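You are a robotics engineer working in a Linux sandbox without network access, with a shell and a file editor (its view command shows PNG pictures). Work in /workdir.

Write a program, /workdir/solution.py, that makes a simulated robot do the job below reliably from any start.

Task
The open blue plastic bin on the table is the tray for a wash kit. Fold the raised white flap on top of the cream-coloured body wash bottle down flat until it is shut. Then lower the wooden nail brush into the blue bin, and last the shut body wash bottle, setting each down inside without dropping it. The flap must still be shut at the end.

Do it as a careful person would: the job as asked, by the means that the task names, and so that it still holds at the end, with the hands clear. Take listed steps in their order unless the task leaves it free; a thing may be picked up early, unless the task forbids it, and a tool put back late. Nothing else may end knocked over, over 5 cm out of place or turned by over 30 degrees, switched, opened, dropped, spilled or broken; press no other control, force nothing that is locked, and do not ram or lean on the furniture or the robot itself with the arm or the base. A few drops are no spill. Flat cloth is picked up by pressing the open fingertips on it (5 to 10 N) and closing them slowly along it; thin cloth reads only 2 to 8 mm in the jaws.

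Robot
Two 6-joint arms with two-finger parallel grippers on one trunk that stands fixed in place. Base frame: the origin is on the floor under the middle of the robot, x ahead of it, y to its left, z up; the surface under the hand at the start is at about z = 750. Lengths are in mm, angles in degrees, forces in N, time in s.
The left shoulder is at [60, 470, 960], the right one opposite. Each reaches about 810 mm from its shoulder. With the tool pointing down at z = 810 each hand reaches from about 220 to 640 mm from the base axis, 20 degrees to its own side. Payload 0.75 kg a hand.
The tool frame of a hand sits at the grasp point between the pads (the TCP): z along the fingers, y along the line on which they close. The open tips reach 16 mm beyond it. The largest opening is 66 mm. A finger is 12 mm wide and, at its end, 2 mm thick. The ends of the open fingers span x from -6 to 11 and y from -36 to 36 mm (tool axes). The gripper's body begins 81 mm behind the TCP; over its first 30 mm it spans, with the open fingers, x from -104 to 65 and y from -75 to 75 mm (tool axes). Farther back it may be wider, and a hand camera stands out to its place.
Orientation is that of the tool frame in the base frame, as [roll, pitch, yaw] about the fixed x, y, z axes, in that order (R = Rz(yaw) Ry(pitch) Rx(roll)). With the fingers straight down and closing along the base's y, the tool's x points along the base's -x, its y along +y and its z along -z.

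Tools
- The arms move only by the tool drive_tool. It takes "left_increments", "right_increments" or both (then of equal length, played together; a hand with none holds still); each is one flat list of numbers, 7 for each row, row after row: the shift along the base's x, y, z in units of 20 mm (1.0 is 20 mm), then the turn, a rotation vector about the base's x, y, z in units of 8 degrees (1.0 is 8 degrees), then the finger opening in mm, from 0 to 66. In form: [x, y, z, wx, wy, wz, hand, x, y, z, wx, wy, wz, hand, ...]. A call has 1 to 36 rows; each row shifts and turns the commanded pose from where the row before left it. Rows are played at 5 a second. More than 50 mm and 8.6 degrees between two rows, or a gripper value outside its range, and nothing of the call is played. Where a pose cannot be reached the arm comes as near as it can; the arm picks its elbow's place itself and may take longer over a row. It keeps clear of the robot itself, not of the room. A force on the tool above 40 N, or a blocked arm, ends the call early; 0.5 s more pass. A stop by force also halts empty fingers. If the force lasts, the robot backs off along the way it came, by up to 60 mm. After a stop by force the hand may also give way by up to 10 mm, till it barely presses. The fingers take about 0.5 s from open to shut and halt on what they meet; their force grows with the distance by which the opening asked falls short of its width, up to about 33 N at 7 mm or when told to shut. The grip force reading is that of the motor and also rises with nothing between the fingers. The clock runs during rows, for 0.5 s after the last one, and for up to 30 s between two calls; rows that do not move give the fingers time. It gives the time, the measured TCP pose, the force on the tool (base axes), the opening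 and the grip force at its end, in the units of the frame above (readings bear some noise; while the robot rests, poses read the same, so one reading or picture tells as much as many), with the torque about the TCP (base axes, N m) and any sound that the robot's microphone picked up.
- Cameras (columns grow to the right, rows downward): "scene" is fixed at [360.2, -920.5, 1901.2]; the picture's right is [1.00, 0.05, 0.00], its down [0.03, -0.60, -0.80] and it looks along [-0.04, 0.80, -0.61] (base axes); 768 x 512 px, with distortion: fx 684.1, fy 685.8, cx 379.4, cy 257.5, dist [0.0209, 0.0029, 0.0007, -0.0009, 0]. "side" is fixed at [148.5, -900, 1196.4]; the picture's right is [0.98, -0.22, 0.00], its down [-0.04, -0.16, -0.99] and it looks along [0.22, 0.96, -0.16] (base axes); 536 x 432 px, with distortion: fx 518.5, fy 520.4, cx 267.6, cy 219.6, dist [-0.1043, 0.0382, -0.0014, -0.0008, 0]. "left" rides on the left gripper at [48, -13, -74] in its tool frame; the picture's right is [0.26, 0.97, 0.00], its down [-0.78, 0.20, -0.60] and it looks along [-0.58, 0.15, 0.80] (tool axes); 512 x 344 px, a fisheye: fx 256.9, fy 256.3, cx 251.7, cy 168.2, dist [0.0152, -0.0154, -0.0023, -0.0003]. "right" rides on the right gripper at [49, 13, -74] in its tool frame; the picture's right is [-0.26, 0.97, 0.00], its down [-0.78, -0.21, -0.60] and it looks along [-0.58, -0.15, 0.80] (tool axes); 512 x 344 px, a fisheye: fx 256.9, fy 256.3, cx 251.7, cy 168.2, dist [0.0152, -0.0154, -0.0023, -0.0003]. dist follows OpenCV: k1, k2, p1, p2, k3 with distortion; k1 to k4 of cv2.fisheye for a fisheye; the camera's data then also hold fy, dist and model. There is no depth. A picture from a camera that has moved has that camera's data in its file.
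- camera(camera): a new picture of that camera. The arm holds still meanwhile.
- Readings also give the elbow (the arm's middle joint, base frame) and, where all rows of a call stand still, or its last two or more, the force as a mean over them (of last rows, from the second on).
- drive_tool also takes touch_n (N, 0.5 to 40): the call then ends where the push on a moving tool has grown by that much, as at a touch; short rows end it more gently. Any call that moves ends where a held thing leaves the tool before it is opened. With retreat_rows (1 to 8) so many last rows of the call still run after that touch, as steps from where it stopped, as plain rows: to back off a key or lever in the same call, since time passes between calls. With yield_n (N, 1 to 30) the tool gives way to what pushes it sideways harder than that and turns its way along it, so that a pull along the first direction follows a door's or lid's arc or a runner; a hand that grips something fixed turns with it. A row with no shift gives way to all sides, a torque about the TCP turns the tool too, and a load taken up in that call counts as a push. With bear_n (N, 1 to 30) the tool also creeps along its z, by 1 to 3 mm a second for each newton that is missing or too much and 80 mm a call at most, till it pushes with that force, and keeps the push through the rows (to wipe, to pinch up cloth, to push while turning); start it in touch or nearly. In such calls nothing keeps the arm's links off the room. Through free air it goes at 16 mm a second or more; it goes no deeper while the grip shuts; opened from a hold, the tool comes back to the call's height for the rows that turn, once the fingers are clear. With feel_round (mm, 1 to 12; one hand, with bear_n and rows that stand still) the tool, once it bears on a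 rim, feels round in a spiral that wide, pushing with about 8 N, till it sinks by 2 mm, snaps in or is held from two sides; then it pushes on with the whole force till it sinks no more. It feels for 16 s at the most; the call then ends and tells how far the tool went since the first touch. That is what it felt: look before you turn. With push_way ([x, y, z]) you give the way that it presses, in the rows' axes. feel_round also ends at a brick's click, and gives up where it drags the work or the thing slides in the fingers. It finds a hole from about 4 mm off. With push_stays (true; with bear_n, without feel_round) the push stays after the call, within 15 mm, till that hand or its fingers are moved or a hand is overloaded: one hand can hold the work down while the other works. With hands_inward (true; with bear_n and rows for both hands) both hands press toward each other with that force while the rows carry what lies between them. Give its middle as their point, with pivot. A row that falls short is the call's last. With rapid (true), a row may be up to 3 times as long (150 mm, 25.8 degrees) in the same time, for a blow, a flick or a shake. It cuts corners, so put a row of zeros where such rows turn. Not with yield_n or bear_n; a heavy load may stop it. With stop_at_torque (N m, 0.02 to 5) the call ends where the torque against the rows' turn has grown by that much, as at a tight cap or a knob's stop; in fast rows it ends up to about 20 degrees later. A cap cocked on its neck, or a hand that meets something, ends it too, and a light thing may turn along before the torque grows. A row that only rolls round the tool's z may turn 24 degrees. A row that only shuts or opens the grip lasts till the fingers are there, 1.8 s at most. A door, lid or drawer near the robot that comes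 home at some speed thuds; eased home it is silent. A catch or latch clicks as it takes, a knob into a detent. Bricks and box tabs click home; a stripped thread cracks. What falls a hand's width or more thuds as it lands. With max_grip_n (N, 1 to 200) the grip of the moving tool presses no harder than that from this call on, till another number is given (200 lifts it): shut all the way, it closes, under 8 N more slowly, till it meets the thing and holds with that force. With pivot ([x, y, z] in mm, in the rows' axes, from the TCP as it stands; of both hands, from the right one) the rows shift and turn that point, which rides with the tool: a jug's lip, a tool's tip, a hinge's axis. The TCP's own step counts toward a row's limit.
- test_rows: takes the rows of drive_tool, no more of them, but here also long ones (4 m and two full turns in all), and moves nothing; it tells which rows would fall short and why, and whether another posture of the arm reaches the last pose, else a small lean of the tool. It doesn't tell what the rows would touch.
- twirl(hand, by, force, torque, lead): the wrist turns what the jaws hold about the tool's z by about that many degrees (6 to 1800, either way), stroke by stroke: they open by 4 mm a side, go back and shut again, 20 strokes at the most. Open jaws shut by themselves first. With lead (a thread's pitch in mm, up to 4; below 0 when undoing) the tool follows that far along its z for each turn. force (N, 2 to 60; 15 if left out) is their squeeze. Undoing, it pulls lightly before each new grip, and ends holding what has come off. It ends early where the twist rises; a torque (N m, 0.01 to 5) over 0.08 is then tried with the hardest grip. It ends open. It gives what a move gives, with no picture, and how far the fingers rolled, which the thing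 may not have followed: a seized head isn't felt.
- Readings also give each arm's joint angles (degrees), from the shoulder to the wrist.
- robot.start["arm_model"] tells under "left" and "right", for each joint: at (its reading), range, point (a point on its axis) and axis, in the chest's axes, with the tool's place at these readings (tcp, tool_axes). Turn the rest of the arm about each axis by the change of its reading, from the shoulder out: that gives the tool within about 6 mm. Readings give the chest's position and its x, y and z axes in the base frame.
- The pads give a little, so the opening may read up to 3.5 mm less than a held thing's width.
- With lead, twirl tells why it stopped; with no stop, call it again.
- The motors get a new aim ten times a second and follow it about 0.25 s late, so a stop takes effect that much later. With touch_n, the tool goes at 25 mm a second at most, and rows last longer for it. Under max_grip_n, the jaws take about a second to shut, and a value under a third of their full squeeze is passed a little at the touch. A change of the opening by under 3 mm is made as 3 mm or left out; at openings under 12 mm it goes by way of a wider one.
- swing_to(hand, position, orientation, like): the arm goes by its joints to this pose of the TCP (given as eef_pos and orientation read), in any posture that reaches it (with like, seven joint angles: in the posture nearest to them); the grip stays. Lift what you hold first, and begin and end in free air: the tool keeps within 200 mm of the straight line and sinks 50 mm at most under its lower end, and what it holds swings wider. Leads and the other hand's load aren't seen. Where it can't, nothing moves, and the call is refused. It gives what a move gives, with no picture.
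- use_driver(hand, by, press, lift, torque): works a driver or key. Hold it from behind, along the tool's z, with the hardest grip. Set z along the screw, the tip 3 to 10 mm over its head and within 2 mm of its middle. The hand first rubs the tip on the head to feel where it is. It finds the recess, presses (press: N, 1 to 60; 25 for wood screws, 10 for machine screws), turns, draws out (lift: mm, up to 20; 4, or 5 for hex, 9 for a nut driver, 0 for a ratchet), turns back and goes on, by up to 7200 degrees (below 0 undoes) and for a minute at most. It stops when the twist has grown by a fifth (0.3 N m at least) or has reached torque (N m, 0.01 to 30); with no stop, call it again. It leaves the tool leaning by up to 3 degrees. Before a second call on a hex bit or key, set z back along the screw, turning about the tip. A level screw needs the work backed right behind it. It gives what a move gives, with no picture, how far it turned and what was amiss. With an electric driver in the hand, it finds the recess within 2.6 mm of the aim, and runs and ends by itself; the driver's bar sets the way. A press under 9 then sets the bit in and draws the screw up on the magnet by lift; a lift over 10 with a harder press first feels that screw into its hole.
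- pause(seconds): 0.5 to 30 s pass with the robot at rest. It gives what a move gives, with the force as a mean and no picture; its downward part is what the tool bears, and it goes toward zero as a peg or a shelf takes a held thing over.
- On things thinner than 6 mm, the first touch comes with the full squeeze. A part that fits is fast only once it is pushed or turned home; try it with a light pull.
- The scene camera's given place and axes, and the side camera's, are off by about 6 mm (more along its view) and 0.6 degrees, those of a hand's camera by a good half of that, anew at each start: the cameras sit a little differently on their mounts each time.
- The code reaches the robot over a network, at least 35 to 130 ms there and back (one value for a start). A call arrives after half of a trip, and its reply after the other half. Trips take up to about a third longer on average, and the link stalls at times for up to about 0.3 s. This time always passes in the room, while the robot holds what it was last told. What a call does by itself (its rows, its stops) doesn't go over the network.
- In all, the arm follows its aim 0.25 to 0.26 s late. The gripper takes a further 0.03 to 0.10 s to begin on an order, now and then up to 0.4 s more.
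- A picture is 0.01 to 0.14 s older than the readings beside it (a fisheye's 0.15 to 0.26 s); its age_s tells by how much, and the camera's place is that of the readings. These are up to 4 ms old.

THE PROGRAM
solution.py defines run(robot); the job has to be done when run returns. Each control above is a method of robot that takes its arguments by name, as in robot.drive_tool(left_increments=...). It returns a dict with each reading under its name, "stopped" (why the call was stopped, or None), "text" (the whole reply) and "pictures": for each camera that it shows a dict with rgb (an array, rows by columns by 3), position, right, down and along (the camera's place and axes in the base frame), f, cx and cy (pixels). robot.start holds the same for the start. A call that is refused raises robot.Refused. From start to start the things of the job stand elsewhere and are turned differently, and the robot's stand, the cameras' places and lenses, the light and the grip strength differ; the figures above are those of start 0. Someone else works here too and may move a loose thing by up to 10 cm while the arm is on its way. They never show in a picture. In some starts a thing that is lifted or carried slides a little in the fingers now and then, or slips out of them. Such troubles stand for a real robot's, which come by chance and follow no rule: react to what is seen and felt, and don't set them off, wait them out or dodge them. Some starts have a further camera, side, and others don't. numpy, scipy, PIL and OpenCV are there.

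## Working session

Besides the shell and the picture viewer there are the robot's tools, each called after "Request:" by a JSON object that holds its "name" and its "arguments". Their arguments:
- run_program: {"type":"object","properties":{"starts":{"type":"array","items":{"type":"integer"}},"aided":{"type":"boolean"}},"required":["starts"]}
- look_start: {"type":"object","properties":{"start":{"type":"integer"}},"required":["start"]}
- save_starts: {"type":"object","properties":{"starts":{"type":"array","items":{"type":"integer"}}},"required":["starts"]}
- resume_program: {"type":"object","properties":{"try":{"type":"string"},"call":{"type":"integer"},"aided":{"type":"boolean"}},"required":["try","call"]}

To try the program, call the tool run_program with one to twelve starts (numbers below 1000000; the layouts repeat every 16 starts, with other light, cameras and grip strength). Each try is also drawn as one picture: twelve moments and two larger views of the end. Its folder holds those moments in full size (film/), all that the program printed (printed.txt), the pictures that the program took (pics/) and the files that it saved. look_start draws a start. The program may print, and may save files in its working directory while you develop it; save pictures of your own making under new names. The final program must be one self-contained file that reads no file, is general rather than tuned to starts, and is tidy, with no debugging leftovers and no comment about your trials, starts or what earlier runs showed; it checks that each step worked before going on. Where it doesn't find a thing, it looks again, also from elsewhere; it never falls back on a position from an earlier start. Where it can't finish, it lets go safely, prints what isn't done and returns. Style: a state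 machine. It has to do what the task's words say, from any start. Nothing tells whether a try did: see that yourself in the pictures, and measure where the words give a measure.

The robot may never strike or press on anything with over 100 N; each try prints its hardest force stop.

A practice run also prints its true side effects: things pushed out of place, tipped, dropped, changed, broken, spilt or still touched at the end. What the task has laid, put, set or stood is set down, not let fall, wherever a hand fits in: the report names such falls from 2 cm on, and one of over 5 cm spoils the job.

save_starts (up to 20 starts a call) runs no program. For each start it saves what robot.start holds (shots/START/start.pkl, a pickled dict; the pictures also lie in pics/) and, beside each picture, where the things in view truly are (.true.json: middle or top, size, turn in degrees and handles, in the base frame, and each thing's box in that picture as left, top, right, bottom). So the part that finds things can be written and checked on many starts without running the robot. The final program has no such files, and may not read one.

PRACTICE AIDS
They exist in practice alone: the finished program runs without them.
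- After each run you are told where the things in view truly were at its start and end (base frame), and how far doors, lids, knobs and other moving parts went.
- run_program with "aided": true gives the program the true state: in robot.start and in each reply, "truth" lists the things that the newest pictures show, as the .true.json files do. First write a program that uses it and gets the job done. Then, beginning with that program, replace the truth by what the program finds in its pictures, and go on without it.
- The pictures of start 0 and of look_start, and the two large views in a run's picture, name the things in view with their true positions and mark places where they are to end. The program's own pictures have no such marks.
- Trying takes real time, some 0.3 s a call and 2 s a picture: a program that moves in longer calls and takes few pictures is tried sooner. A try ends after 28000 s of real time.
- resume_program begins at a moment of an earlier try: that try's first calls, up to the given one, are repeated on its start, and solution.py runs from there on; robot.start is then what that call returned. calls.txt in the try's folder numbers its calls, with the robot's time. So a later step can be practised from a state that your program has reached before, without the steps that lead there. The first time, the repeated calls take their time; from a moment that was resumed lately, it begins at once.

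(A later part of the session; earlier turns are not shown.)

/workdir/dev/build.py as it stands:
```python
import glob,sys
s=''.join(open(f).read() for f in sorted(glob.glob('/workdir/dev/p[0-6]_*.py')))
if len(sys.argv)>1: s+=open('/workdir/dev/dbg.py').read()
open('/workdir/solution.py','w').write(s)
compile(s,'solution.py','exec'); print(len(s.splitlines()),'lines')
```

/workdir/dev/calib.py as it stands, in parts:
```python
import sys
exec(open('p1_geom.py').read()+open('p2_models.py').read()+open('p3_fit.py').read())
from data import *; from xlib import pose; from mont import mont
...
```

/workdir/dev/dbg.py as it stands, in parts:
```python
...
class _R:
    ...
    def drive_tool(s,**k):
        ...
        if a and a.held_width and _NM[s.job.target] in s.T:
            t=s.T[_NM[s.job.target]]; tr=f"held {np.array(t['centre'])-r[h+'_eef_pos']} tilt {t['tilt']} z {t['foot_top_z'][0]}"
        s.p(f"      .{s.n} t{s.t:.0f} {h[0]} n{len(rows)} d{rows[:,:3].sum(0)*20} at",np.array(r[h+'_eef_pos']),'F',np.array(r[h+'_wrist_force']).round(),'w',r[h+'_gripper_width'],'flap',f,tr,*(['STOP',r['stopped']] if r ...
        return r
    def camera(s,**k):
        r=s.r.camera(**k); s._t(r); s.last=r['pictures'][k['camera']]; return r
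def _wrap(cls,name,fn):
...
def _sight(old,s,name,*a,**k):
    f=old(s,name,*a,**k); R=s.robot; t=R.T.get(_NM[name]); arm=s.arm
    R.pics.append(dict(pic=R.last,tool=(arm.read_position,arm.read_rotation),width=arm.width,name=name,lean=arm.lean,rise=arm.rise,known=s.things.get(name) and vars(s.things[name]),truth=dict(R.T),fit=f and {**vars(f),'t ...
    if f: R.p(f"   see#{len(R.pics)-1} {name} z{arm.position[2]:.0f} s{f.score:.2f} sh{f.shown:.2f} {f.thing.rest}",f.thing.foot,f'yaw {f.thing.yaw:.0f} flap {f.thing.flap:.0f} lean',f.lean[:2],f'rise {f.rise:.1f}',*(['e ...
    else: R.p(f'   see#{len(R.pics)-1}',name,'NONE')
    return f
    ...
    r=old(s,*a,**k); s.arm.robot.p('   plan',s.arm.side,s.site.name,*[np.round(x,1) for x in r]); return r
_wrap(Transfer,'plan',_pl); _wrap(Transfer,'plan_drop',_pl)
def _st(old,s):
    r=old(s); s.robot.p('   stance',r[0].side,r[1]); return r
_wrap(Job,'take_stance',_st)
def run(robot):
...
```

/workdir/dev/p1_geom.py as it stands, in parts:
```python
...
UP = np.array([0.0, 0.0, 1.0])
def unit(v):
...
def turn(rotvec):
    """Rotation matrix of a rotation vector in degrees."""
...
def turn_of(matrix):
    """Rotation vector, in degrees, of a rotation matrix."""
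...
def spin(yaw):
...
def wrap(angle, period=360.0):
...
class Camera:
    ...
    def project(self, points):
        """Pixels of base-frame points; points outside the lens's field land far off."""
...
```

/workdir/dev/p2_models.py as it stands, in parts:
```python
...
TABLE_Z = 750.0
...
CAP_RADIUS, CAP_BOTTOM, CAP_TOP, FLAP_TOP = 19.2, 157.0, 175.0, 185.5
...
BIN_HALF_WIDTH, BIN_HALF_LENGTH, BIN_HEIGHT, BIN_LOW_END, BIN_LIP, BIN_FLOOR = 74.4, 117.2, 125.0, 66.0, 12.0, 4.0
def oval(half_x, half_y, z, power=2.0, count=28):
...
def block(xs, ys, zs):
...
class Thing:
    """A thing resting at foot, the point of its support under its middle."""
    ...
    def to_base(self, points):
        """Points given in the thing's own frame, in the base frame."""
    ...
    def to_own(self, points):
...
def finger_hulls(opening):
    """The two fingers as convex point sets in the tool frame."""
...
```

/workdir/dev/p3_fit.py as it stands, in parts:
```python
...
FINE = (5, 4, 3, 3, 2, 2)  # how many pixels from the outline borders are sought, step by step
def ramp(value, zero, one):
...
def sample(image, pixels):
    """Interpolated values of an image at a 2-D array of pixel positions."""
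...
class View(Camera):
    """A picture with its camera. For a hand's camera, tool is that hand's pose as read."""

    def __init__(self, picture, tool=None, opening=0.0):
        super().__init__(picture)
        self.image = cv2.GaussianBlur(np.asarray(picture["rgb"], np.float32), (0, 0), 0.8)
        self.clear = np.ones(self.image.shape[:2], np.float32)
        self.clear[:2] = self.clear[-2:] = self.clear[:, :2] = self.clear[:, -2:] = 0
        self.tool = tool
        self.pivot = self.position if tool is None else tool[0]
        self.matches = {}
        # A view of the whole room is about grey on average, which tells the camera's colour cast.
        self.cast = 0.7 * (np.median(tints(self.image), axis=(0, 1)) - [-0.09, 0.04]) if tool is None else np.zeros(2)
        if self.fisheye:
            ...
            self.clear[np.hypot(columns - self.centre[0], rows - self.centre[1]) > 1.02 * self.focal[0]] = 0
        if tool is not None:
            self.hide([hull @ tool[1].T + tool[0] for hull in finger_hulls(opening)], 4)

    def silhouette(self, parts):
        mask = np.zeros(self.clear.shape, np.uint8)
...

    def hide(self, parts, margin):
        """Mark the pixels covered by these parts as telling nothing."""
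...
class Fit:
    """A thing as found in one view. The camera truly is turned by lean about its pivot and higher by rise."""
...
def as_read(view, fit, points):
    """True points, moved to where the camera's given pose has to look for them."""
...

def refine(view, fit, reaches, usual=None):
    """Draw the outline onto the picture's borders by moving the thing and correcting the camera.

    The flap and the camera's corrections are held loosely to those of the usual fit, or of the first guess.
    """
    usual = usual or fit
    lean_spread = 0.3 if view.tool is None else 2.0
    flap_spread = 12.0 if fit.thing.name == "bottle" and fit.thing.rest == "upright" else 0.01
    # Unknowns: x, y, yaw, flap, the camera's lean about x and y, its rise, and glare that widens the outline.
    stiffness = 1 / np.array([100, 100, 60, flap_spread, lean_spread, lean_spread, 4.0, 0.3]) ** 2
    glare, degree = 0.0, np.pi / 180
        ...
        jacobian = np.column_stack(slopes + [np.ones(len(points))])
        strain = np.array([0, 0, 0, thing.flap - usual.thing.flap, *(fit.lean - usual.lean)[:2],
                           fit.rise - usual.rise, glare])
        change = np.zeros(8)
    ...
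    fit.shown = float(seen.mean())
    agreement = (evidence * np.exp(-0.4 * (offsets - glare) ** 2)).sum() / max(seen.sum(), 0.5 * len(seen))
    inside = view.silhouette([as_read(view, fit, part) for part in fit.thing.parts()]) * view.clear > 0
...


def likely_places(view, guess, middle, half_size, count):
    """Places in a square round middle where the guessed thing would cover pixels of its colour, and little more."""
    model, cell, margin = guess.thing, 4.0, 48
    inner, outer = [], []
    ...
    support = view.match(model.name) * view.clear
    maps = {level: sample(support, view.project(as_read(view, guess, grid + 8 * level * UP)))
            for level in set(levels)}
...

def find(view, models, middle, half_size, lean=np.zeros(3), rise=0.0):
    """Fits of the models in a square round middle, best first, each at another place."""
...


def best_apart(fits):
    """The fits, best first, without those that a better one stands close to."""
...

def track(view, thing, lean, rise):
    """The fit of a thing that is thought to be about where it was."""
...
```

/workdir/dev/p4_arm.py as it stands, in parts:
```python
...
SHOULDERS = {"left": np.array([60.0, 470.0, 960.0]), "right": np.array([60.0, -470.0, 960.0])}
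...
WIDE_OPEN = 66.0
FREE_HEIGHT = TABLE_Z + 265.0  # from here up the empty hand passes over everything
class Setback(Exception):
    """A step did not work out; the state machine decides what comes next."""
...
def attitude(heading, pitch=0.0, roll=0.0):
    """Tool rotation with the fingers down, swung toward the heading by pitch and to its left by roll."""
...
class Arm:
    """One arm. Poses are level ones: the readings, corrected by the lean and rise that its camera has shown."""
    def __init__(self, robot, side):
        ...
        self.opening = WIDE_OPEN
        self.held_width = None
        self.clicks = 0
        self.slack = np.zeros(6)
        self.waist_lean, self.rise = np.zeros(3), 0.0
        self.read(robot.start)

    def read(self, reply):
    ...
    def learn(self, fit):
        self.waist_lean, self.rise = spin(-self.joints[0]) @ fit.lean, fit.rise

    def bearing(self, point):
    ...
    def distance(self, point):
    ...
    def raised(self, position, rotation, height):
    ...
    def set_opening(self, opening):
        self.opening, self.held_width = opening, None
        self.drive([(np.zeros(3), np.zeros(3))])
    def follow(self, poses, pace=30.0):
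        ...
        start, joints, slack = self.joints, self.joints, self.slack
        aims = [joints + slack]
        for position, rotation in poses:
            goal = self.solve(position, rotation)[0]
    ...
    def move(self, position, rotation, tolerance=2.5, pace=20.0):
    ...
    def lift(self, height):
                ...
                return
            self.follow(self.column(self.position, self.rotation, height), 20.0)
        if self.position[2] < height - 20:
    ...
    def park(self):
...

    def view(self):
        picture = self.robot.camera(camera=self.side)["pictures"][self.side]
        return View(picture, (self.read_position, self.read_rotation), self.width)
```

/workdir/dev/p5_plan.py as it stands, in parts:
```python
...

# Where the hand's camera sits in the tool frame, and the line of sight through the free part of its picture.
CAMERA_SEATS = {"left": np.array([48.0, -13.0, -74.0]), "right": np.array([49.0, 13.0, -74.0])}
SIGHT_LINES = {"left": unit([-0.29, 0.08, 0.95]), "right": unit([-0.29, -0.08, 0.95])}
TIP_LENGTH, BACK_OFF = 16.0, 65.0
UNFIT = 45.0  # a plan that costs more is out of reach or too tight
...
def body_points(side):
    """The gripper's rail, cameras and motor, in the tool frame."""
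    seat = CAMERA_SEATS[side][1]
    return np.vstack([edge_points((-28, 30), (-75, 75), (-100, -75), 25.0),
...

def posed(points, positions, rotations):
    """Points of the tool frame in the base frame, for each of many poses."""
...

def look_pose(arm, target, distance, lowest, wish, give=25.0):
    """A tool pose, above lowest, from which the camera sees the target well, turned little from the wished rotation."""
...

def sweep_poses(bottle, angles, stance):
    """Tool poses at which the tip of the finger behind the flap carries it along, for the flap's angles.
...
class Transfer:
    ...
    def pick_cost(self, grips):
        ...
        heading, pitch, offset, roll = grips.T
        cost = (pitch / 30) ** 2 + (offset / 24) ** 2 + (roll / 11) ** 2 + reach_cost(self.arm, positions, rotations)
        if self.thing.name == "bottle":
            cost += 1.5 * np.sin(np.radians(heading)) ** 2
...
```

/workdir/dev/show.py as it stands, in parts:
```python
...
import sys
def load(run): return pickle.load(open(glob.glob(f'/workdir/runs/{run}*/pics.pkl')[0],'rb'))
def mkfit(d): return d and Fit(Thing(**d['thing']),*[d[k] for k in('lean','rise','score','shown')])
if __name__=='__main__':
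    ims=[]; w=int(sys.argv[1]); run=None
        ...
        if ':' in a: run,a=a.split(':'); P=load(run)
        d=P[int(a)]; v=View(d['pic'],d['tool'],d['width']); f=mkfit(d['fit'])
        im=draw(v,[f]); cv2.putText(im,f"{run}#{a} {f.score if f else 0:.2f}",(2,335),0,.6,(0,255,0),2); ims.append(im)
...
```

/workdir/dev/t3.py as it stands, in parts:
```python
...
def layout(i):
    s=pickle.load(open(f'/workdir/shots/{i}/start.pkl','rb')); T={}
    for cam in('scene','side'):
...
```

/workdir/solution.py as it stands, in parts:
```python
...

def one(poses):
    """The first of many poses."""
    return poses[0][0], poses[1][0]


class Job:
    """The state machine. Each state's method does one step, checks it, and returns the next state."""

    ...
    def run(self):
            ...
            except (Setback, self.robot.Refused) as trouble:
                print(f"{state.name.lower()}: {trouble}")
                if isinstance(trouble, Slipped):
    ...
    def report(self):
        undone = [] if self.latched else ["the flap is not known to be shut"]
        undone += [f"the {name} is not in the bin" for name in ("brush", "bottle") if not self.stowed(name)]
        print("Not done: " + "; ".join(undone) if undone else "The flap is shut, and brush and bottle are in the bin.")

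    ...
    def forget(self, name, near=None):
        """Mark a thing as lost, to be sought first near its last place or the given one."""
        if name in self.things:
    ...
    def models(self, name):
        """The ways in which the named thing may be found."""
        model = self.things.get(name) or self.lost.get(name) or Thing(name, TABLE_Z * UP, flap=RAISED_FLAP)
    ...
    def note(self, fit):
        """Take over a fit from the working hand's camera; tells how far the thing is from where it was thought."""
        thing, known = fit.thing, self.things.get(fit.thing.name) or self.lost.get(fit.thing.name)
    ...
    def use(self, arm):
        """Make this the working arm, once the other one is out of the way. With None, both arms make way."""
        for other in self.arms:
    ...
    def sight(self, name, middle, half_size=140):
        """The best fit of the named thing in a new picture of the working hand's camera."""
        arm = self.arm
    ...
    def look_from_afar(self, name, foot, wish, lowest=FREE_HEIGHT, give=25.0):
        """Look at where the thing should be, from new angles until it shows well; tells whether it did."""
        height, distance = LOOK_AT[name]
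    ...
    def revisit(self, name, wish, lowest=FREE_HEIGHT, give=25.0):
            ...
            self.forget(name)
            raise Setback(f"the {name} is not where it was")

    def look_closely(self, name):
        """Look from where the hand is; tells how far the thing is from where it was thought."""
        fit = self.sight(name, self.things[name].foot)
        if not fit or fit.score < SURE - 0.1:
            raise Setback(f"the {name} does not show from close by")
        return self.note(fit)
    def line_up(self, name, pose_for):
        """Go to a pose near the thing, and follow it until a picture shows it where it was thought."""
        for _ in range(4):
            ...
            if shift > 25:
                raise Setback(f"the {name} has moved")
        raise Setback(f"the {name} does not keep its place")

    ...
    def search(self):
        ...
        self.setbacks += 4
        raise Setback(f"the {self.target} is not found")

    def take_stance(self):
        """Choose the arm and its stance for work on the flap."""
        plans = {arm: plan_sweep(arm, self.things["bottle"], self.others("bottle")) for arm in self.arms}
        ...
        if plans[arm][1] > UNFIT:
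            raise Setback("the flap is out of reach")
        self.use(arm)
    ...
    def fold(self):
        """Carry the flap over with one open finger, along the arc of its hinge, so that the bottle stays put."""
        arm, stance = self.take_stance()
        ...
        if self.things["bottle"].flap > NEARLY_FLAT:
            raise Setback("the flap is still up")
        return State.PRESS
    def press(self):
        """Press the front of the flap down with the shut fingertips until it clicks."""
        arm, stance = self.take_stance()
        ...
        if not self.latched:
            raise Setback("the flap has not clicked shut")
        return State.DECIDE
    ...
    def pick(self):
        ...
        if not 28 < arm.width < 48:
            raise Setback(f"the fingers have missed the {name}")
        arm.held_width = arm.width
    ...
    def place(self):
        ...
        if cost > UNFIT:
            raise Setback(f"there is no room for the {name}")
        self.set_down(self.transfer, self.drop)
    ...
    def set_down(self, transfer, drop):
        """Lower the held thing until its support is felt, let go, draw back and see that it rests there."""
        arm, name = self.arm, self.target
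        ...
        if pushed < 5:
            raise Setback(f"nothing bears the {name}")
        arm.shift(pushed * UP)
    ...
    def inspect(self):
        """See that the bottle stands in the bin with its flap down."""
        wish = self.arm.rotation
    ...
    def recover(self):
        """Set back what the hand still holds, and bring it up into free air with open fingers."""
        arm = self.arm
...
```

```bash
cd /workdir/dev; python3 - <<'E'
import re
def sub(f,a,b,n=1):
    s=open(f).read(); assert s.count(a)>=1,(f,a); open(f,'w').write(s.replace(a,b) if n==0 else s.replace(a,b,n))
# ---- p3
f='p3_fit.py'
sub(f,'''    """A picture with its camera. For a hand's camera, tool is that hand's pose as read."""

    def __init__(self, picture, tool=None, opening=0.0):''','''    """A picture with its camera.

    A hand's camera is thought to be turned by lean (give or take doubt) about the pivot, and to be higher by rise.
    """

    def __init__(self, picture, pivot=None, lean=np.zeros(3), rise=0.0, doubt=0.3):''')
sub(f,'''        self.tool = tool
        self.pivot = self.position if tool is None else tool[0]
''','''        self.fixed = pivot is None
        self.pivot = self.position if self.fixed else pivot
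        self.lean, self.rise, self.doubt = lean, rise, doubt
''')
sub(f,'[-0.09, 0.04]) if tool is None else','[-0.09, 0.04]) if self.fixed else')
sub(f,'''        if tool is not None:
            self.hide([hull @ tool[1].T + tool[0] for hull in finger_hulls(opening)], 4)
''','')
sub(f,'''def refine(view, fit, reaches, usual=None):
    """Draw the outline onto the picture's borders by moving the thing and correcting the camera.

    The flap and the camera's corrections are held loosely to those of the usual fit, or of the first guess.
    """
    usual = usual or fit
    lean_spread = 0.3 if view.tool is None else 2.0
''','''def refine(view, fit, reaches):
    """Draw the outline onto the picture's borders by moving the thing and correcting the camera."""
    first_flap = fit.thing.flap
''')
sub(f,'flap_spread, lean_spread, lean_spread, 4.0, 0.3]','flap_spread, view.doubt, view.doubt, 3.5, 0.3]')
sub(f,'''        strain = np.array([0, 0, 0, thing.flap - usual.thing.flap, *(fit.lean - usual.lean)[:2],
                           fit.rise - usual.rise, glare])''','''        strain = np.array([0, 0, 0, thing.flap - first_flap, *(fit.lean - view.lean)[:2], fit.rise - view.rise, glare])''')
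sub(f,'max(seen.sum(), 0.5 * len(seen))','max(seen.sum(), view.least_share * len(seen))')
sub(f,'''        self.matches = {}
''','''        self.least_share = 0.5  # so much of a thing's outline is expected to be in view
        self.matches = {}
''')
s=open(f).read()
s=s[:s.index('def find(')]+'''def find(view, models, middle, half_size):
    """Fits of the models in a square round middle, best first, each at another place."""
    rough = (7, 6, 4, 3) if view.fixed else (14, 10, 7, 5, 4)
    fits = [refine(view, view.guess(place), rough) for model in models
            for place in likely_places(view, model, middle, half_size, 10 if half_size > 200 else 3)]
    for thing in [fit.thing for fit in best_apart(fits)[:2]]:
        if thing.rest == "upright" and thing.name != "brush":
            for flap in {model.flap for model in models}:
                for extra in range(0, 360 if flap or thing.name == "bin" else 180, 45 if thing.name == "bottle" else 30):
                    turned = replace(thing, yaw=thing.yaw + extra, flap=flap)
                    fits.append(refine(view, view.guess(turned), (2 * rough[0],) + rough))
    fits.sort(key=lambda fit: -fit.score)
    return best_apart([refine(view, fit, FINE) for fit in fits[:4] + best_apart(fits)[1:3]])


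'''+s[s.index('def best_apart('):s.index('def track(')]+'''def track(view, thing):
    """The fit of a thing that is thought to be about where it was."""
    fits = [refine(view, view.guess(thing), reaches + FINE) for reaches in ((20, 14, 10, 7), (8,))]
    return max(fits, key=lambda fit: fit.score)
'''
s=s.replace('def likely_places(view, guess, middle','def likely_places(view, model, middle').replace('model, cell, margin = guess.thing, 4.0, 48','cell, margin = 4.0, 48').replace('as_read(view, guess, grid','as_read(view, view, grid').replace('where the guessed thing would cover','where the model would cover')
s=s.replace('''    def silhouette(self, parts):''','''    def guess(self, thing):
        return Fit(thing, self.lean, self.rise)

    def silhouette(self, parts):''').replace('as_read(view, view, grid','as_read(view, view.guess(model), grid')
open(f,'w').write(s)

# ---- p4
f='p4_arm.py'
sub(f,'''        self.held_width = None
        self.clicks = 0
        self.slack = np.zeros(6)
        self.waist_lean, self.rise = np.zeros(3), 0.0
        self.read(robot.start)
''','''        self.held_width, self.load = None, []
        self.clicks = 0
        self.slack = np.zeros(6)
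        self.waist_lean, self.rise, self.doubt = np.zeros(3), 0.0, 3.5
        self.read(robot.start)
        self.aim = self.rotation
        self.first_picture = robot.start["pictures"][side], self.read_position, self.read_rotation
''')
sub(f,'''        self.waist_lean, self.rise = spin(-self.joints[0]) @ fit.lean, fit.rise
''','''        """Take over a fit's corrections. The upright bottle shows the lean best; after it, no other thing counts."""
        telling = fit.thing.name == "bottle" and fit.thing.rest == "upright" and fit.shown > 0.65
        if telling or self.doubt > 1:
            self.waist_lean = spin(-self.joints[0]) @ fit.lean
            self.doubt = 1.0 if telling else 2.5
        self.rise = fit.rise
''')
sub(f,'''                self.held_width = None
''','''                self.held_width, self.load = None, []
''')
sub(f,'self.opening, self.held_width = opening, None','self.opening, self.held_width, self.load = opening, None, []')
sub(f,'''        aims = [joints + slack]
''','''        aims, self.aim = [joints + slack], poses[-1][1]
''')
sub(f,'self.column(self.position, self.rotation, height), 20.0)','self.column(self.position, self.aim, height), 20.0)')
s=open(f).read()
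s=s[:s.index('    def view(self):')]+'''    def view_of(self, picture, position, rotation):
        """A picture taken at this pose of the tool, with the fingers and their load masked as they are now."""
        view = View(picture, position, self.lean, self.rise, self.doubt)
        view.hide([hull @ rotation.T + position for hull in finger_hulls(self.width)], 4)
        view.hide([part @ rotation.T + position for part in self.load], 10)
        if self.load:
            view.least_share = 0.25
        return view

    def view(self):
        picture = self.robot.camera(camera=self.side)["pictures"][self.side]
        return self.view_of(picture, self.read_position, self.read_rotation)

    def field_of_view(self):
        """A function that tells by how many pixels points of the tool frame lie inside the picture's free part."""
        _, position, rotation = self.first_picture
        view = self.view_of(*self.first_picture)
        free = np.pad(view.clear > 0, 200).astype(np.uint8)
        depth = cv2.distanceTransform(free, cv2.DIST_L2, 3) - cv2.distanceTransform(1 - free, cv2.DIST_L2, 3)
        last = np.array(depth.shape[::-1]) - 1
        return lambda points: sample(depth, np.clip(view.project(points @ rotation.T + position) + 200, 0, last))
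'''
open(f,'w').write(s)

# ---- p5
f='p5_plan.py'
sub(f,'''# Where the hand's camera sits in the tool frame, and the line of sight through the free part of its picture.
CAMERA_SEATS = {"left": np.array([48.0, -13.0, -74.0]), "right": np.array([49.0, 13.0, -74.0])}
SIGHT_LINES = {"left": unit([-0.29, 0.08, 0.95]), "right": unit([-0.29, -0.08, 0.95])}
''','')
sub(f,'seat = CAMERA_SEATS[side][1]','seat = -13 if side == "left" else 13')
s=open(f).read()
s=s[:s.index('def look_pose(')]+'''def look_pose(arm, thing, margin, lowest, wish, over_point=None):
    """A tool pose above lowest that shows the thing with a margin in mm, turned little from the wished rotation.

    With over_point, the hand keeps close above that point.
    """
    points = np.vstack(thing.parts())
    if thing.name == "bin":
        points = points[points[:, 2] > points[:, 2].max() - 1]
    points = points[::len(points) // 30 | 1]
    points = points + margin * unit((points - thing.foot) * [1, 1, 0])
    inside = arm.field_of_view()
    middle, roam = (thing.foot, 150.0) if over_point is None else (over_point, 60.0)
    tilt = 3.0 if arm.load and len(arm.load) > 1 else 22.0  # the bottle is carried upright

    def poses(values):
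        return middle * [1, 1, 0] + values[:, 3:], turn(values[:, :3] * [1, 1, 0]) @ spin(values[:, 2]) @ wish

    def cost(values):
        positions, rotations = poses(values)
        hidden = ramp(inside((points - positions[:, None]) @ rotations), 14, -30).mean(1)
        strays = (values - [0, 0, 0, 0, 0, lowest]) / [tilt, tilt, 25, roam, roam, 60]
        return ((strays ** 2).sum(1) + (25 if arm.load else 60) * hidden + reach_cost(arm, positions, rotations)
                + over(np.abs(positions[:, 1]), 500, 40))

    values, least = minimise(cost, [(-60, 60), (-60, 60), (-180, 180), (-300, 300), (-300, 300), (lowest, lowest + 200)])
    if least > UNFIT:
        raise Setback("there is no place to look from")
    return one(poses(values[None]))


'''+s[s.index('def sweep_poses('):]
s=s.replace('''def posed(points,''','''def one(poses):
    """The first of many poses."""
    return poses[0][0], poses[1][0]


def posed(points,''')
s=s.replace('''[(-30, 30), (-75, 75)] if in_bin else [(0, 0), (0, 0)]) + [(-90, 270)] + \\
                           (''','''[(-30, 30), (-75, 75), (-90, 270)] if in_bin else [(0, 0)] * 3) + \\
                           (''')
s=s.replace('''(roll / 11) ** 2 + reach_cost(self.arm, positions, rotations)
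''','''(roll / 11) ** 2 + over(np.abs(roll), 14, 3)
        cost += reach_cost(self.arm, positions, rotations)
''')
s+='''

def best_transfer(arms, thing, others, site):
    """The least costly transfer by any of the arms, with its grip, drop and cost."""
    near = [arm for arm in arms if max(arm.distance(thing.foot), arm.distance(site.foot)) < 800] or arms[:1]
    plans = [(transfer, *transfer.plan()) for transfer in (Transfer(arm, thing, others, site) for arm in near)]
    return min(plans, key=lambda plan: plan[3])


def bare_spots(view, things, arms):
    """Spots of bare table that both arms reach, best first. The table is known to extend between the things."""
    axes = np.arange(180.0, 700, 20), np.arange(-300.0, 301, 20), [TABLE_Z]
    feet = np.float32([thing.foot[:2] for thing in things])
    spots = np.array([spot for spot in block(*axes) if cv2.pointPolygonTest(feet, tuple(spot[:2]), True) > -25])
    if not len(spots):
        return []
    patches = spots[:, None] + np.vstack([oval(radius, radius, 0, count=radius // 2) for radius in range(10, 91, 10)])
    grey = np.log(view.image.mean(-1) + 20)
    slopes = np.hypot(cv2.Sobel(grey, -1, 1, 0), cv2.Sobel(grey, -1, 0, 1)) / 8
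    busy = np.percentile(sample(slopes, view.project(patches)), 96, axis=1)
    costs = (np.max([arm.distance(spots) for arm in arms], 0) / 20 + over(busy, 0.04, 0.015)
             + under(clearance(spots[:, None], obstacles_of(things)), 110, 15))
    best = []
    for spot in spots[np.argsort(costs)[:len(spots) // 4 + 1]]:
        if all(np.linalg.norm(spot - other) > 55 for other in best):
            best.append(spot)
    return best[:2]
'''
open(f,'w').write(s)
E
cat > p6_job.py <<'E'


# ---------------------------------------------------------------- the job

RAISED_FLAP, NEARLY_FLAT = 110.0, 22.0
SURE, PLAUSIBLE = 0.45, 0.22  # scores of a fit
RELAY_COST = 8.0  # what it counts to set a thing down on its way and take it anew
MOST_SETBACKS = 14


class State(Enum):
    DECIDE = auto()
    SEARCH = auto()
    FOLD = auto()
    PRESS = auto()
    PICK = auto()
    PLACE = auto()
    INSPECT = auto()
    RECOVER = auto()
    END = auto()


class Job:
    """The state machine. Each state's method does one step, checks it, and returns the next state."""

    def __init__(self, robot):
        self.robot = robot
        self.arms = [Arm(robot, side) for side in SHOULDERS]
        self.arm = None
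        self.room_views = {name: View(picture) for name, picture in robot.start["pictures"].items()
                           if name not in SHOULDERS}
        self.things, self.lost = {}, {}
        self.true_bin_yaw = None
        self.latched = self.inspected = False
        self.target = self.transfer = self.grip = self.drop = None
        self.relayed = set()
        self.setbacks = 0

    def run(self):
        steps = {State.DECIDE: self.decide, State.SEARCH: self.search, State.FOLD: self.fold, State.PRESS: self.press,
                 State.PICK: self.pick, State.PLACE: self.place, State.INSPECT: self.inspect, State.RECOVER: self.recover}
        state = State.DECIDE
        while state is not State.END:
            try:
                state = steps[state]()
            except (Setback, self.robot.Refused) as trouble:
                print(f"{state.name.lower()}: {trouble}")
                if isinstance(trouble, Slipped):
                    self.forget(self.target, self.arm.position)
                self.setbacks += 1
                state = State.RECOVER if self.setbacks <= MOST_SETBACKS + 2 else State.END
        self.report()

    def report(self):
        undone = [] if self.latched else ["the flap is not known to be shut"]
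        undone += [f"the {name} is not in the bin" for name in ("brush", "bottle") if not self.stowed(name)]
        print("Not done: " + "; ".join(undone) if undone else "The flap is shut, and brush and bottle are in the bin.")

    # ---- what is known

    def others(self, name):
        return [thing for thing in self.things.values() if thing.name != name]

    def inside_bin(self, point):
        tray = self.things.get("bin")
        return tray is not None and (np.abs(tray.to_own(point)[:2]) < [BIN_HALF_WIDTH - 8, BIN_HALF_LENGTH - 8]).all()

    def stowed(self, name):
        return name in self.things and self.inside_bin(self.things[name].foot)

    def forget(self, name, near=None):
        """Mark a thing as lost, to be sought first near its last place or the given one."""
        if name in self.things:
            thing = self.things.pop(name)
            self.lost[name] = thing if near is None else replace(thing, foot=np.array([*near[:2], TABLE_Z]))

    def models(self, name):
        """The ways in which the named thing may be found."""
        model = self.things.get(name) or self.lost.get(name) or Thing(name, TABLE_Z * UP, flap=RAISED_FLAP)
        if name != "bottle":
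            return [replace(model, flap=0.0)]
        return [replace(model, flap=flap) for flap in ((0.0, RAISED_FLAP) if model.flap < 100 else (RAISED_FLAP,))]

    def note(self, fit):
        """Take over a fit from the working hand's camera; tells how far the thing is from where it was thought."""
        thing, known = fit.thing, self.things.get(fit.thing.name) or self.lost.get(fit.thing.name)
        alike_both_ways = thing.name == "brush" or thing.name == "bottle" and thing.flap < 40
        if known and alike_both_ways:
            thing = replace(thing, yaw=known.yaw + wrap(thing.yaw - known.yaw, 180))
        if thing.name == "bin" and known:
            for inner in filter(self.stowed, ("brush", "bottle")):
                content = self.things[inner]
                self.things[inner] = replace(content, foot=thing.to_base(known.to_own(content.foot)),
                                             yaw=content.yaw + thing.yaw - known.yaw)
        if thing.name == "bottle" and thing.flap > NEARLY_FLAT:
            self.latched = False
        self.things[thing.name] = thing
        self.arm.learn(fit)
        return np.linalg.norm(thing.foot - known.foot) if known else np.inf

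    # ---- looking

    def use(self, arm):
        """Make this the working arm, once the other one is out of the way. With None, both arms make way."""
        for other in self.arms:
            if other is not arm:
                other.park()
        self.arm = arm

    def survey(self):
        """Take new pictures of the room, with both arms out of the way."""
        self.use(None)
        self.room_views = {name: View(self.robot.camera(camera=name)["pictures"][name]) for name in self.room_views}

    def sight(self, name, middle, half_size=140):
        """The best fit of the named thing in a new picture of the working hand's camera."""
        view = self.arm.view()
        fits = [] if self.arm.load else find(view, self.models(name), middle, half_size)[:1]
        if name in self.things:
            known = self.things[name]
            flaps = {known.flap} | ({0.0, 35.0, 70.0} if name == "bottle" and known.flap < 100 else set())
            fits = [replace(fit, score=fit.score - 0.03) for fit in fits]
            fits += [track(view, replace(known, flap=flap)) for flap in flaps]
        fit = max(fits, key=lambda fit: fit.score, default=None)
        if fit and name == "bin" and fit.score > SURE and fit.shown > 0.6:
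            fit = self.untwist(view, fit)
        return fit

    def untwist(self, view, fit):
        """Find once how far the hand is turned about the vertical, from the bin's yaw as the fixed cameras see it."""
        if self.arm.waist_lean[2]:
            return fit
        room = max((track(other, fit.thing) for other in self.room_views.values()), key=lambda other: other.score)
        twist = wrap(room.thing.yaw - fit.thing.yaw)
        if room.score < SURE or abs(twist) > 11:
            return fit
        self.arm.waist_lean = self.arm.waist_lean + twist * UP
        foot = view.pivot + spin(twist) @ (fit.thing.foot - view.pivot)
        lean = turn_of(spin(twist) @ turn(fit.lean))
        return refine(view, Fit(replace(fit.thing, foot=foot, yaw=room.thing.yaw), lean, fit.rise), FINE)

    def look_from_afar(self, thing, margin, wish, lowest=FREE_HEIGHT, over_point=None):
        """Look at where the thing should be, from new angles until it shows well; tells whether it did."""
        for attempt, swing in enumerate((0, 40, -40)):
            pose = look_pose(self.arm, thing, margin + 25 * attempt, lowest, spin(swing) @ wish, over_point)
            self.arm.travel(*pose, lowest, tolerance=15.0)
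            fit = self.sight(thing.name, thing.foot)
            if fit and fit.score > SURE and fit.shown > (0.2 if self.arm.load else 0.6):
                self.note(fit)
                return True
            if fit and fit.score > PLAUSIBLE:
                thing = fit.thing
            elif attempt or thing.name not in self.things:
                break
        return False

    def revisit(self, name, wish, lowest=FREE_HEIGHT, over_point=None):
        if not self.look_from_afar(self.things[name], 0 if self.arm.load else 12, wish, lowest, over_point):
            self.forget(name)
            raise Setback(f"the {name} is not where it was")

    def look_closely(self, name):
        """Look from where the hand is; tells how far the thing is from where it was thought."""
        fit = self.sight(name, self.things[name].foot)
        if not fit or fit.score < SURE - 0.1:
            raise Setback(f"the {name} does not show from close by")
        return self.note(fit)

    def line_up(self, name, pose_for):
        """Go to a pose near the thing, and follow it until a picture shows it where it was thought."""
        for _ in range(4):
            position, rotation = pose_for(self.things[name])
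            if np.linalg.norm((position - self.arm.position)[:2]) < 25 and self.arm.position[2] < position[2] + 40:
                self.arm.move(position, rotation, 4.0)
            else:
                self.arm.travel(position, rotation, FREE_HEIGHT)
            shift = self.look_closely(name)
            if shift < 6:
                return
            if shift > 25:
                raise Setback(f"the {name} has moved")
        raise Setback(f"the {name} does not keep its place")

    def leads(self, name):
        """Where the named thing may be: at its last place, then as the cameras suggest."""
        if name in self.lost:
            yield self.lost[name]
        if self.setbacks or name in self.lost:
            self.survey()
        fits = [fit for view in self.room_views.values() for fit in find(view, self.models(name), (450, 0), 700)]
        yield from (fit.thing for fit in best_apart(fits)[:3] if fit.score > PLAUSIBLE)
        for arm in self.arms:
            for inward, pitch in ((45, 0), (45, 25), (75, 15), (10, 0), (10, 25)):
                self.use(arm)
                bearing = -np.sign(arm.shoulder[1]) * inward
                arm.travel(arm.shoulder + spin(bearing) @ [330, 0, 150], attitude(bearing, pitch), FREE_HEIGHT, 20.0)
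                fit = self.sight(name, (450, 0), 700)
                if fit and fit.score > PLAUSIBLE:
                    yield fit.thing

    # ---- states

    def decide(self):
        if self.setbacks > MOST_SETBACKS:
            self.use(None)
            return State.END
        self.target = next((name for name in ("bottle", "bin", "brush") if name not in self.things), None)
        if self.target:
            return State.SEARCH
        if self.things["bottle"].flap > NEARLY_FLAT:
            return State.FOLD
        if not self.latched:
            return State.PRESS
        self.target = next((name for name in ("brush", "bottle") if not self.stowed(name)), None)
        if self.target:
            return State.PICK
        if not self.inspected:
            return State.INSPECT
        self.use(None)
        return State.END

    def search(self):
        for lead in self.leads(self.target):
            self.use(min(self.arms, key=lambda arm: arm.distance(lead.foot) - 60 * (arm is self.arm)))
            if self.look_from_afar(lead, 45, attitude(self.arm.bearing(lead.foot))):
                return State.DECIDE
        self.setbacks += 4
        raise Setback(f"the {self.target} is not found")

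    def take_stance(self):
        """Choose the arm and its stance for work on the flap."""
        plans = {arm: plan_sweep(arm, self.things["bottle"], self.others("bottle")) for arm in self.arms}
        arm = min(plans, key=lambda arm: plans[arm][1] - (arm is self.arm))
        if plans[arm][1] > UNFIT:
            raise Setback("the flap is out of reach")
        self.use(arm)
        return arm, plans[arm][0]

    def fold(self):
        """Carry the flap over with one open finger, along the arc of its hinge, so that the bottle stays put."""
        arm, stance = self.take_stance()
        self.revisit("bottle", sweep_poses(self.things["bottle"], [90], stance)[0][1])

        def above_start(bottle):
            position, rotation = sweep_poses(bottle, [bottle.flap + 25], stance)[0]
            return arm.raised(position, rotation, bottle.foot[2] + 248), rotation

        self.line_up("bottle", above_start)
        bottle = self.things["bottle"]
        start, *arc = sweep_poses(bottle, np.linspace(bottle.flap + 25, 12, int(bottle.flap / 16) + 3), stance)
        arm.move(*start)
        for pose in arc:
            arm.follow([pose], 8.0)
        arm.lift(bottle.foot[2] + 245)
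        self.things["bottle"] = replace(bottle, flap=10.0)
        self.look_closely("bottle")
        if self.things["bottle"].flap > NEARLY_FLAT:
            raise Setback("the flap is still up")
        return State.PRESS

    def press(self):
        """Press the front of the flap down with the shut fingertips until it clicks."""
        arm, stance = self.take_stance()

        def above_flap(bottle, height=45):
            rotation = sweep_poses(bottle, [0], stance)[0][1]
            position = bottle.to_base([0, -11, FLAP_TOP]) - TIP_LENGTH * rotation[:, 2]
            return arm.raised(position, rotation, position[2] + height), rotation

        self.line_up("bottle", above_flap)
        arm.set_opening(0.0)
        arm.move(*above_flap(self.things["bottle"], 14), tolerance=2.0)
        clicks = arm.clicks
        pushed = arm.press_down(32.0, 42.0, lambda: arm.clicks > clicks)
        arm.shift((pushed + 20) * UP)
        arm.lift(self.things["bottle"].foot[2] + 245)
        arm.set_opening(WIDE_OPEN)
        self.latched = arm.clicks > clicks
        self.look_closely("bottle")
        if not self.latched:
            raise Setback("the flap has not clicked shut")
        return State.DECIDE

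    def plan_transfer(self):
        """Plan to take the target to the bin, or first to a spot from where that is easier."""
        thing, others, tray = self.things[self.target], self.others(self.target), self.things["bin"]
        *plan, cost = best_transfer(self.arms, thing, others, tray)
        worst = cost
        if cost > RELAY_COST + 6 and (cost > UNFIT or thing.name not in self.relayed):
            self.survey()
            for spot in bare_spots(self.room_views["scene"], list(self.things.values()), self.arms):
                for yaw in range(0, 180, 45 if thing.name == "brush" else 180):
                    site = replace(thing, foot=spot, yaw=yaw)
                    *first_leg, first = best_transfer(self.arms, thing, others, site)
                    second = best_transfer(self.arms, site, others, tray)[3]
                    if first + second + RELAY_COST < cost:
                        plan, cost, worst = first_leg, first + second + RELAY_COST, max(first, second)
        if worst > UNFIT:
            raise Setback(f"there is no way to bring the {thing.name} to the bin")
        self.transfer, self.grip, self.drop = plan

    def pick(self):
        name = self.target
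        self.plan_transfer()
        arm, site = self.transfer.arm, self.transfer.site
        self.use(arm)
        if site.name == "bin" and not arm.waist_lean[2]:
            self.revisit("bin", attitude(arm.bearing(site.foot)))
            site = self.things["bin"]
        before = self.things[name]
        self.revisit(name, one(self.transfer.pick_poses(self.grip[None]))[1])
        if np.linalg.norm(self.things[name].foot - before.foot) > 35:
            raise Setback(f"the {name} has moved")
        transfer = self.transfer = Transfer(arm, self.things[name], self.others(name), site)
        self.grip, self.drop, cost = transfer.plan()
        if cost > UNFIT:
            raise Setback(f"the {name} is out of this arm's reach")
        grips = self.grip[None]

        def approach(thing):
            transfer.thing = thing
            return one(transfer.approach_poses(grips))

        self.line_up(name, approach)
        transfer.thing = self.things[name]
        position, rotation = one(transfer.pick_poses(grips))
        arm.move(position - 22 * rotation[:, 2], rotation, 4.0)
        arm.move(position, rotation, 4.0)
        if self.look_closely(name) > 12:
            raise Setback(f"the {name} has moved")
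        transfer.thing = self.things[name]
        position, rotation = one(transfer.pick_poses(grips))
        if np.linalg.norm(position - arm.position) > 2:
            arm.move(position, rotation, 2.0)
        arm.set_opening(0.0)
        if not 28 < arm.width < 48:
            raise Setback(f"the fingers have missed the {name}")
        arm.held_width = arm.width
        parts = replace(transfer.thing, foot=np.zeros(3), yaw=0.0).parts()
        arm.load = [transfer.in_hand(part, grips)[0] for part in parts]
        arm.lift(transfer.height)
        return State.PLACE

    def place(self):
        arm, name, grips = self.arm, self.target, self.grip[None]
        if self.transfer.site.name == "bin":
            position, rotation = one(self.transfer.drop_poses(grips, self.drop[None]))
            self.revisit("bin", rotation, self.transfer.height, position)
            self.transfer = Transfer(arm, self.transfer.thing, self.others(name), self.things["bin"])
            self.drop, cost = self.transfer.plan_drop(self.grip, self.drop)
            if cost > UNFIT:
                raise Setback(f"there is no room for the {name}")
        else:
            self.relayed.add(name)
        self.set_down(self.transfer, self.drop)
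        return State.DECIDE

    def set_down(self, transfer, drop):
        """Lower the held thing until its support is felt, let go, draw back and see that it rests there."""
        arm, name = self.arm, self.target
        position, rotation = one(transfer.drop_poses(self.grip[None], drop[None]))
        arm.travel(arm.raised(position, rotation, position[2] + 45), rotation, transfer.height, tolerance=4.0)
        arm.move(arm.raised(position, rotation, position[2] + 22), rotation, tolerance=3.0)
        pushed = arm.press_down(42.0, 5.0)
        if pushed < 5:
            raise Setback(f"nothing bears the {name}")
        arm.shift(pushed * UP)
        arm.set_opening(min(arm.width + 20, WIDE_OPEN))
        self.things[name] = transfer.dropped(drop)
        self.inspected = False
        arm.lift(arm.position[2] + 60)
        self.look_closely(name)
        arm.lift(FREE_HEIGHT)
        arm.set_opening(WIDE_OPEN)

    def inspect(self):
        """See that the bottle stands in the bin with its flap down."""
        wish = self.arm.aim
        self.revisit("bin", wish)
        self.revisit("bottle", wish)
        self.inspected = True
        return State.DECIDE

    def recover(self):
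        """Set back what the hand still holds, and bring it up into free air with open fingers."""
        arm = self.arm
        if arm:
            if arm.held_width:
                thing = self.transfer.thing
                self.set_down(Transfer(arm, thing, self.others(thing.name), thing), np.array([0, 0, 0, self.grip[3], 0]))
            if arm.width > 10:
                arm.set_opening(min(arm.width + 20, WIDE_OPEN))
            arm.lift(FREE_HEIGHT)
            arm.set_opening(WIDE_OPEN)
        return State.DECIDE


def run(robot):
    Job(robot).run()
E
python3 - <<'E'
s=open('/workdir/dev/dbg.py').read()
s=s.replace('''tr=f"held {np.array(t['centre'])-r[h+'_eef_pos']} tilt {t['tilt']} z {t['foot_top_z'][0]}"''','''tr=f"held {np.array(t['centre'])-r[h+'_eef_pos']} tilt {t['tilt']} z {t['foot_top_z'][0]}"
            if s.job.target=='bottle': tr+=f" ax {np.degrees(unit(np.subtract(s.T['body wash bottle flip lid']['centre'],t['centre']))[:2])}"
        if a:
            Rm=turn(a.lean)@Rotation.from_euler('xyz',r[h+'_orientation'],degrees=True).as_matrix(); tr+=f" rerr {turn_of(Rm@a.aim.T)}"''')
s=s.replace("tool=(arm.read_position,arm.read_rotation),width=arm.width,name=name,lean=arm.lean,rise=arm.rise,","tool=(arm.read_position,arm.read_rotation),width=arm.width,load=arm.load,name=name,lean=arm.lean,rise=arm.rise,doubt=arm.doubt,")
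s=s.replace("f.lean[:2],f'rise","f.lean,f'rise")
s=s.replace("_wrap(Transfer,'plan',_pl); _wrap(Transfer,'plan_drop',_pl)","""_wrap(Transfer,'plan_drop',_pl)
def _pt(old,s):
    old(s); t=s.transfer; s.robot.p('   transfer',t.arm.side,t.site.name,t.site.foot,round(t.site.yaw),s.grip,s.drop,'cost',t.pick_cost(s.grip[None]),t.drop_cost(s.grip[None],s.drop[None]))
_wrap(Job,'plan_transfer',_pt)""")
open('/workdir/dev/dbg.py','w').write(s)
s=open('/workdir/dev/show.py').read()
s=s.replace("if __name__","""def mkview(d):
    p,R=d['tool']; v=View(d['pic'],p,d['lean'],d['rise'],d.get('doubt',2.))
    v.hide([h@R.T+p for h in finger_hulls(d['width'])],4); v.hide([h@R.T+p for h in d.get('load',[])],10)
    if d.get('load'): v.least_share=.25
    return v
if __name__""").replace("v=View(d['pic'],d['tool'],d['width'])","v=mkview(d)").replace("glob.glob(f'/workdir/runs/{run}*/pics.pkl')[0]","glob.glob(f'/workdir/runs/{run.replace(\"s\",\"*_start\")}/pics.pkl')[0]")
open('/workdir/dev/show.py','w').write(s)
E
cat > t5.py <<'E'
from t3 import *
np.set_printoptions(precision=0)
for i in map(int,sys.argv[1:]):
    arms,th=layout(i); A=list(arms.values()); s=pickle.load(open(f'/workdir/shots/{i}/start.pkl','rb'))
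    print(i,'spots',bare_spots(View(s['pictures']['scene']),list(th.values()),A))
    for n,t in th.items():
        a=min(A,key=lambda a:a.distance(t.foot)); t0=time.time(); p,R=look_pose(a,t,45,FREE_HEIGHT,attitude(a.bearing(t.foot))); print('  look',n,p-t.foot,turn_of(R@attitude(a.bearing(t.foot)).T),'%.1f'%(time.time()-t0))
    for n in('brush','bottle'):
        oth=[t for m,t in th.items() if m!=n]; tr,g,d,c=best_transfer(A,th[n],oth,th['bin']); a=tr.arm
        if c>UNFIT: continue
        a.load=[tr.in_hand(p,g[None])[0] for p in replace(th[n],foot=np.zeros(3),yaw=0.).parts()]; a.width=36
        P,W=one(tr.drop_poses(g[None],d[None])); p,R=look_pose(a,th['bin'],0,tr.height,W,P); c4=th['bin'].to_base(block((-74,74),(-117,117),(125,)))
        print('  held',n,'cost %.0f'%c,p-P,turn_of(R@W.T),'corners',a.field_of_view()(((c4-p)@R)[None])); a.load=[]; a.width=66; th[n]=tr.dropped(d)
E
OMP_NUM_THREADS=1 python3 t5.py 3 0 9 25 12 2 14; python3 build.py dbg
```

```text
3 spots [array([440., 200., 750.]), array([420., 260., 750.])]
  look bin [-76. -55. 284.] [  1.  -2. -11.] 0.1
  look brush [-63.  61. 265.] [-4. -5.  0.] 0.1
  look bottle [-14.  26. 284.] [ -4.   5. -10.] 0.1
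  held brush cost 6 [-40. -53. 222.] [  8.  16. -33.] corners [[14.  1. 14. 15.]]
  held bottle cost 0 [-30.  32. 202.] [ 0. -0.  0.] corners [[ 21. -14.  15.  12.]]
0 spots [array([440., 180., 750.]), array([500., 200., 750.])]
  look bin [-121.   22.  272.] [1. 0. 3.] 0.1
  look brush [-73.   5. 270.] [-1. -1. -1.] 0.1
  look bottle [-52. -16. 290.] [10. -5.  7.] 0.1
  held brush cost 2 [ 13. -32. 223.] [-30.   4. -30.] corners [[25. 16. 15. 14.]]
  held bottle cost 0 [ -4.  54. 190.] [ 0. -1. 53.] corners [[ 14. -87.   7.  15.]]
9 spots [array([400.,   0., 750.]), array([460.,   0., 750.])]
  look bin [-135.   74.  265.] [-4. -5. -6.] 0.1
  look brush [-59.  12. 266.] [-0.  1.  0.] 0.1
  look bottle [-40.  57. 280.] [-2.  1. -4.] 0.1
  held bottle cost 1 [-176.   12.  183.] [ -1.   1. -28.] corners [[ 4.  7. 37. 13.]]
25 spots [array([400.,   0., 750.]), array([460.,   0., 750.])]
  look bin [-148.   51.  265.] [-4. -5. -1.] 0.1
  look brush [-58.  13. 267.] [-0.  1.  0.] 0.1
  look bottle [-50.  31. 285.] [ 1. -1.  5.] 0.1
  held bottle cost 1 [-177.   12.  183.] [ -1.   0. -28.] corners [[ 5.  6. 39. 13.]]
12 spots [array([ 560., -180.,  750.]), array([ 480., -160.,  750.])]
  look bin [-140.  -97.  285.] [ 5. -5. -7.] 0.1
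  look brush [-80. -29. 273.] [-0.  0.  1.] 0.1
  look bottle [-63. -41. 280.] [-4. -4.  5.] 0.1
  held brush cost 17 [-108.  -58.  218.] [ 2. 21. 16.] corners [[  39. -101.   15.   23.]]
  held bottle cost 2 [-102.  -35.  150.] [ -1.   2. -18.] corners [[ 14.  -9. -58.  10.]]
2 spots [array([ 380., -100.,  750.]), array([ 420., -140.,  750.])]
  look bin [-170.   -2.  289.] [-11. -15. -16.] 0.1
  look brush [-85. -44. 265.] [ 5. -5.  1.] 0.1
  look bottle [-23. -36. 285.] [2. 2. 6.] 0.1
  held brush cost 32 [-21.  -7. 227.] [ -5. -19. -11.] corners [[-121.   20.   23.   14.]]
  held bottle cost 7 [-36.  84. 149.] [3. 3. 7.] corners [[   1. -124.  -45.   11.]]
14 spots [array([440., 100., 750.]), array([440., 160., 750.])]
  look bin [-134.   50.  277.] [-1. -0. 11.] 0.1
  look brush [ -65. -106.  265.] [ 5. -5. -0.] 0.1
  look bottle [-42.  55. 277.] [-3.  7. -4.] 0.1
  held brush cost 16 [-36. -31. 216.] [ -4.   9. -15.] corners [[  14.   32.   14. -122.]]
  held bottle cost 0 [  1. -56. 166.] [ -0.  -0. -11.] corners [[ 14.  19.  51. -74.]]
1463 lines
```

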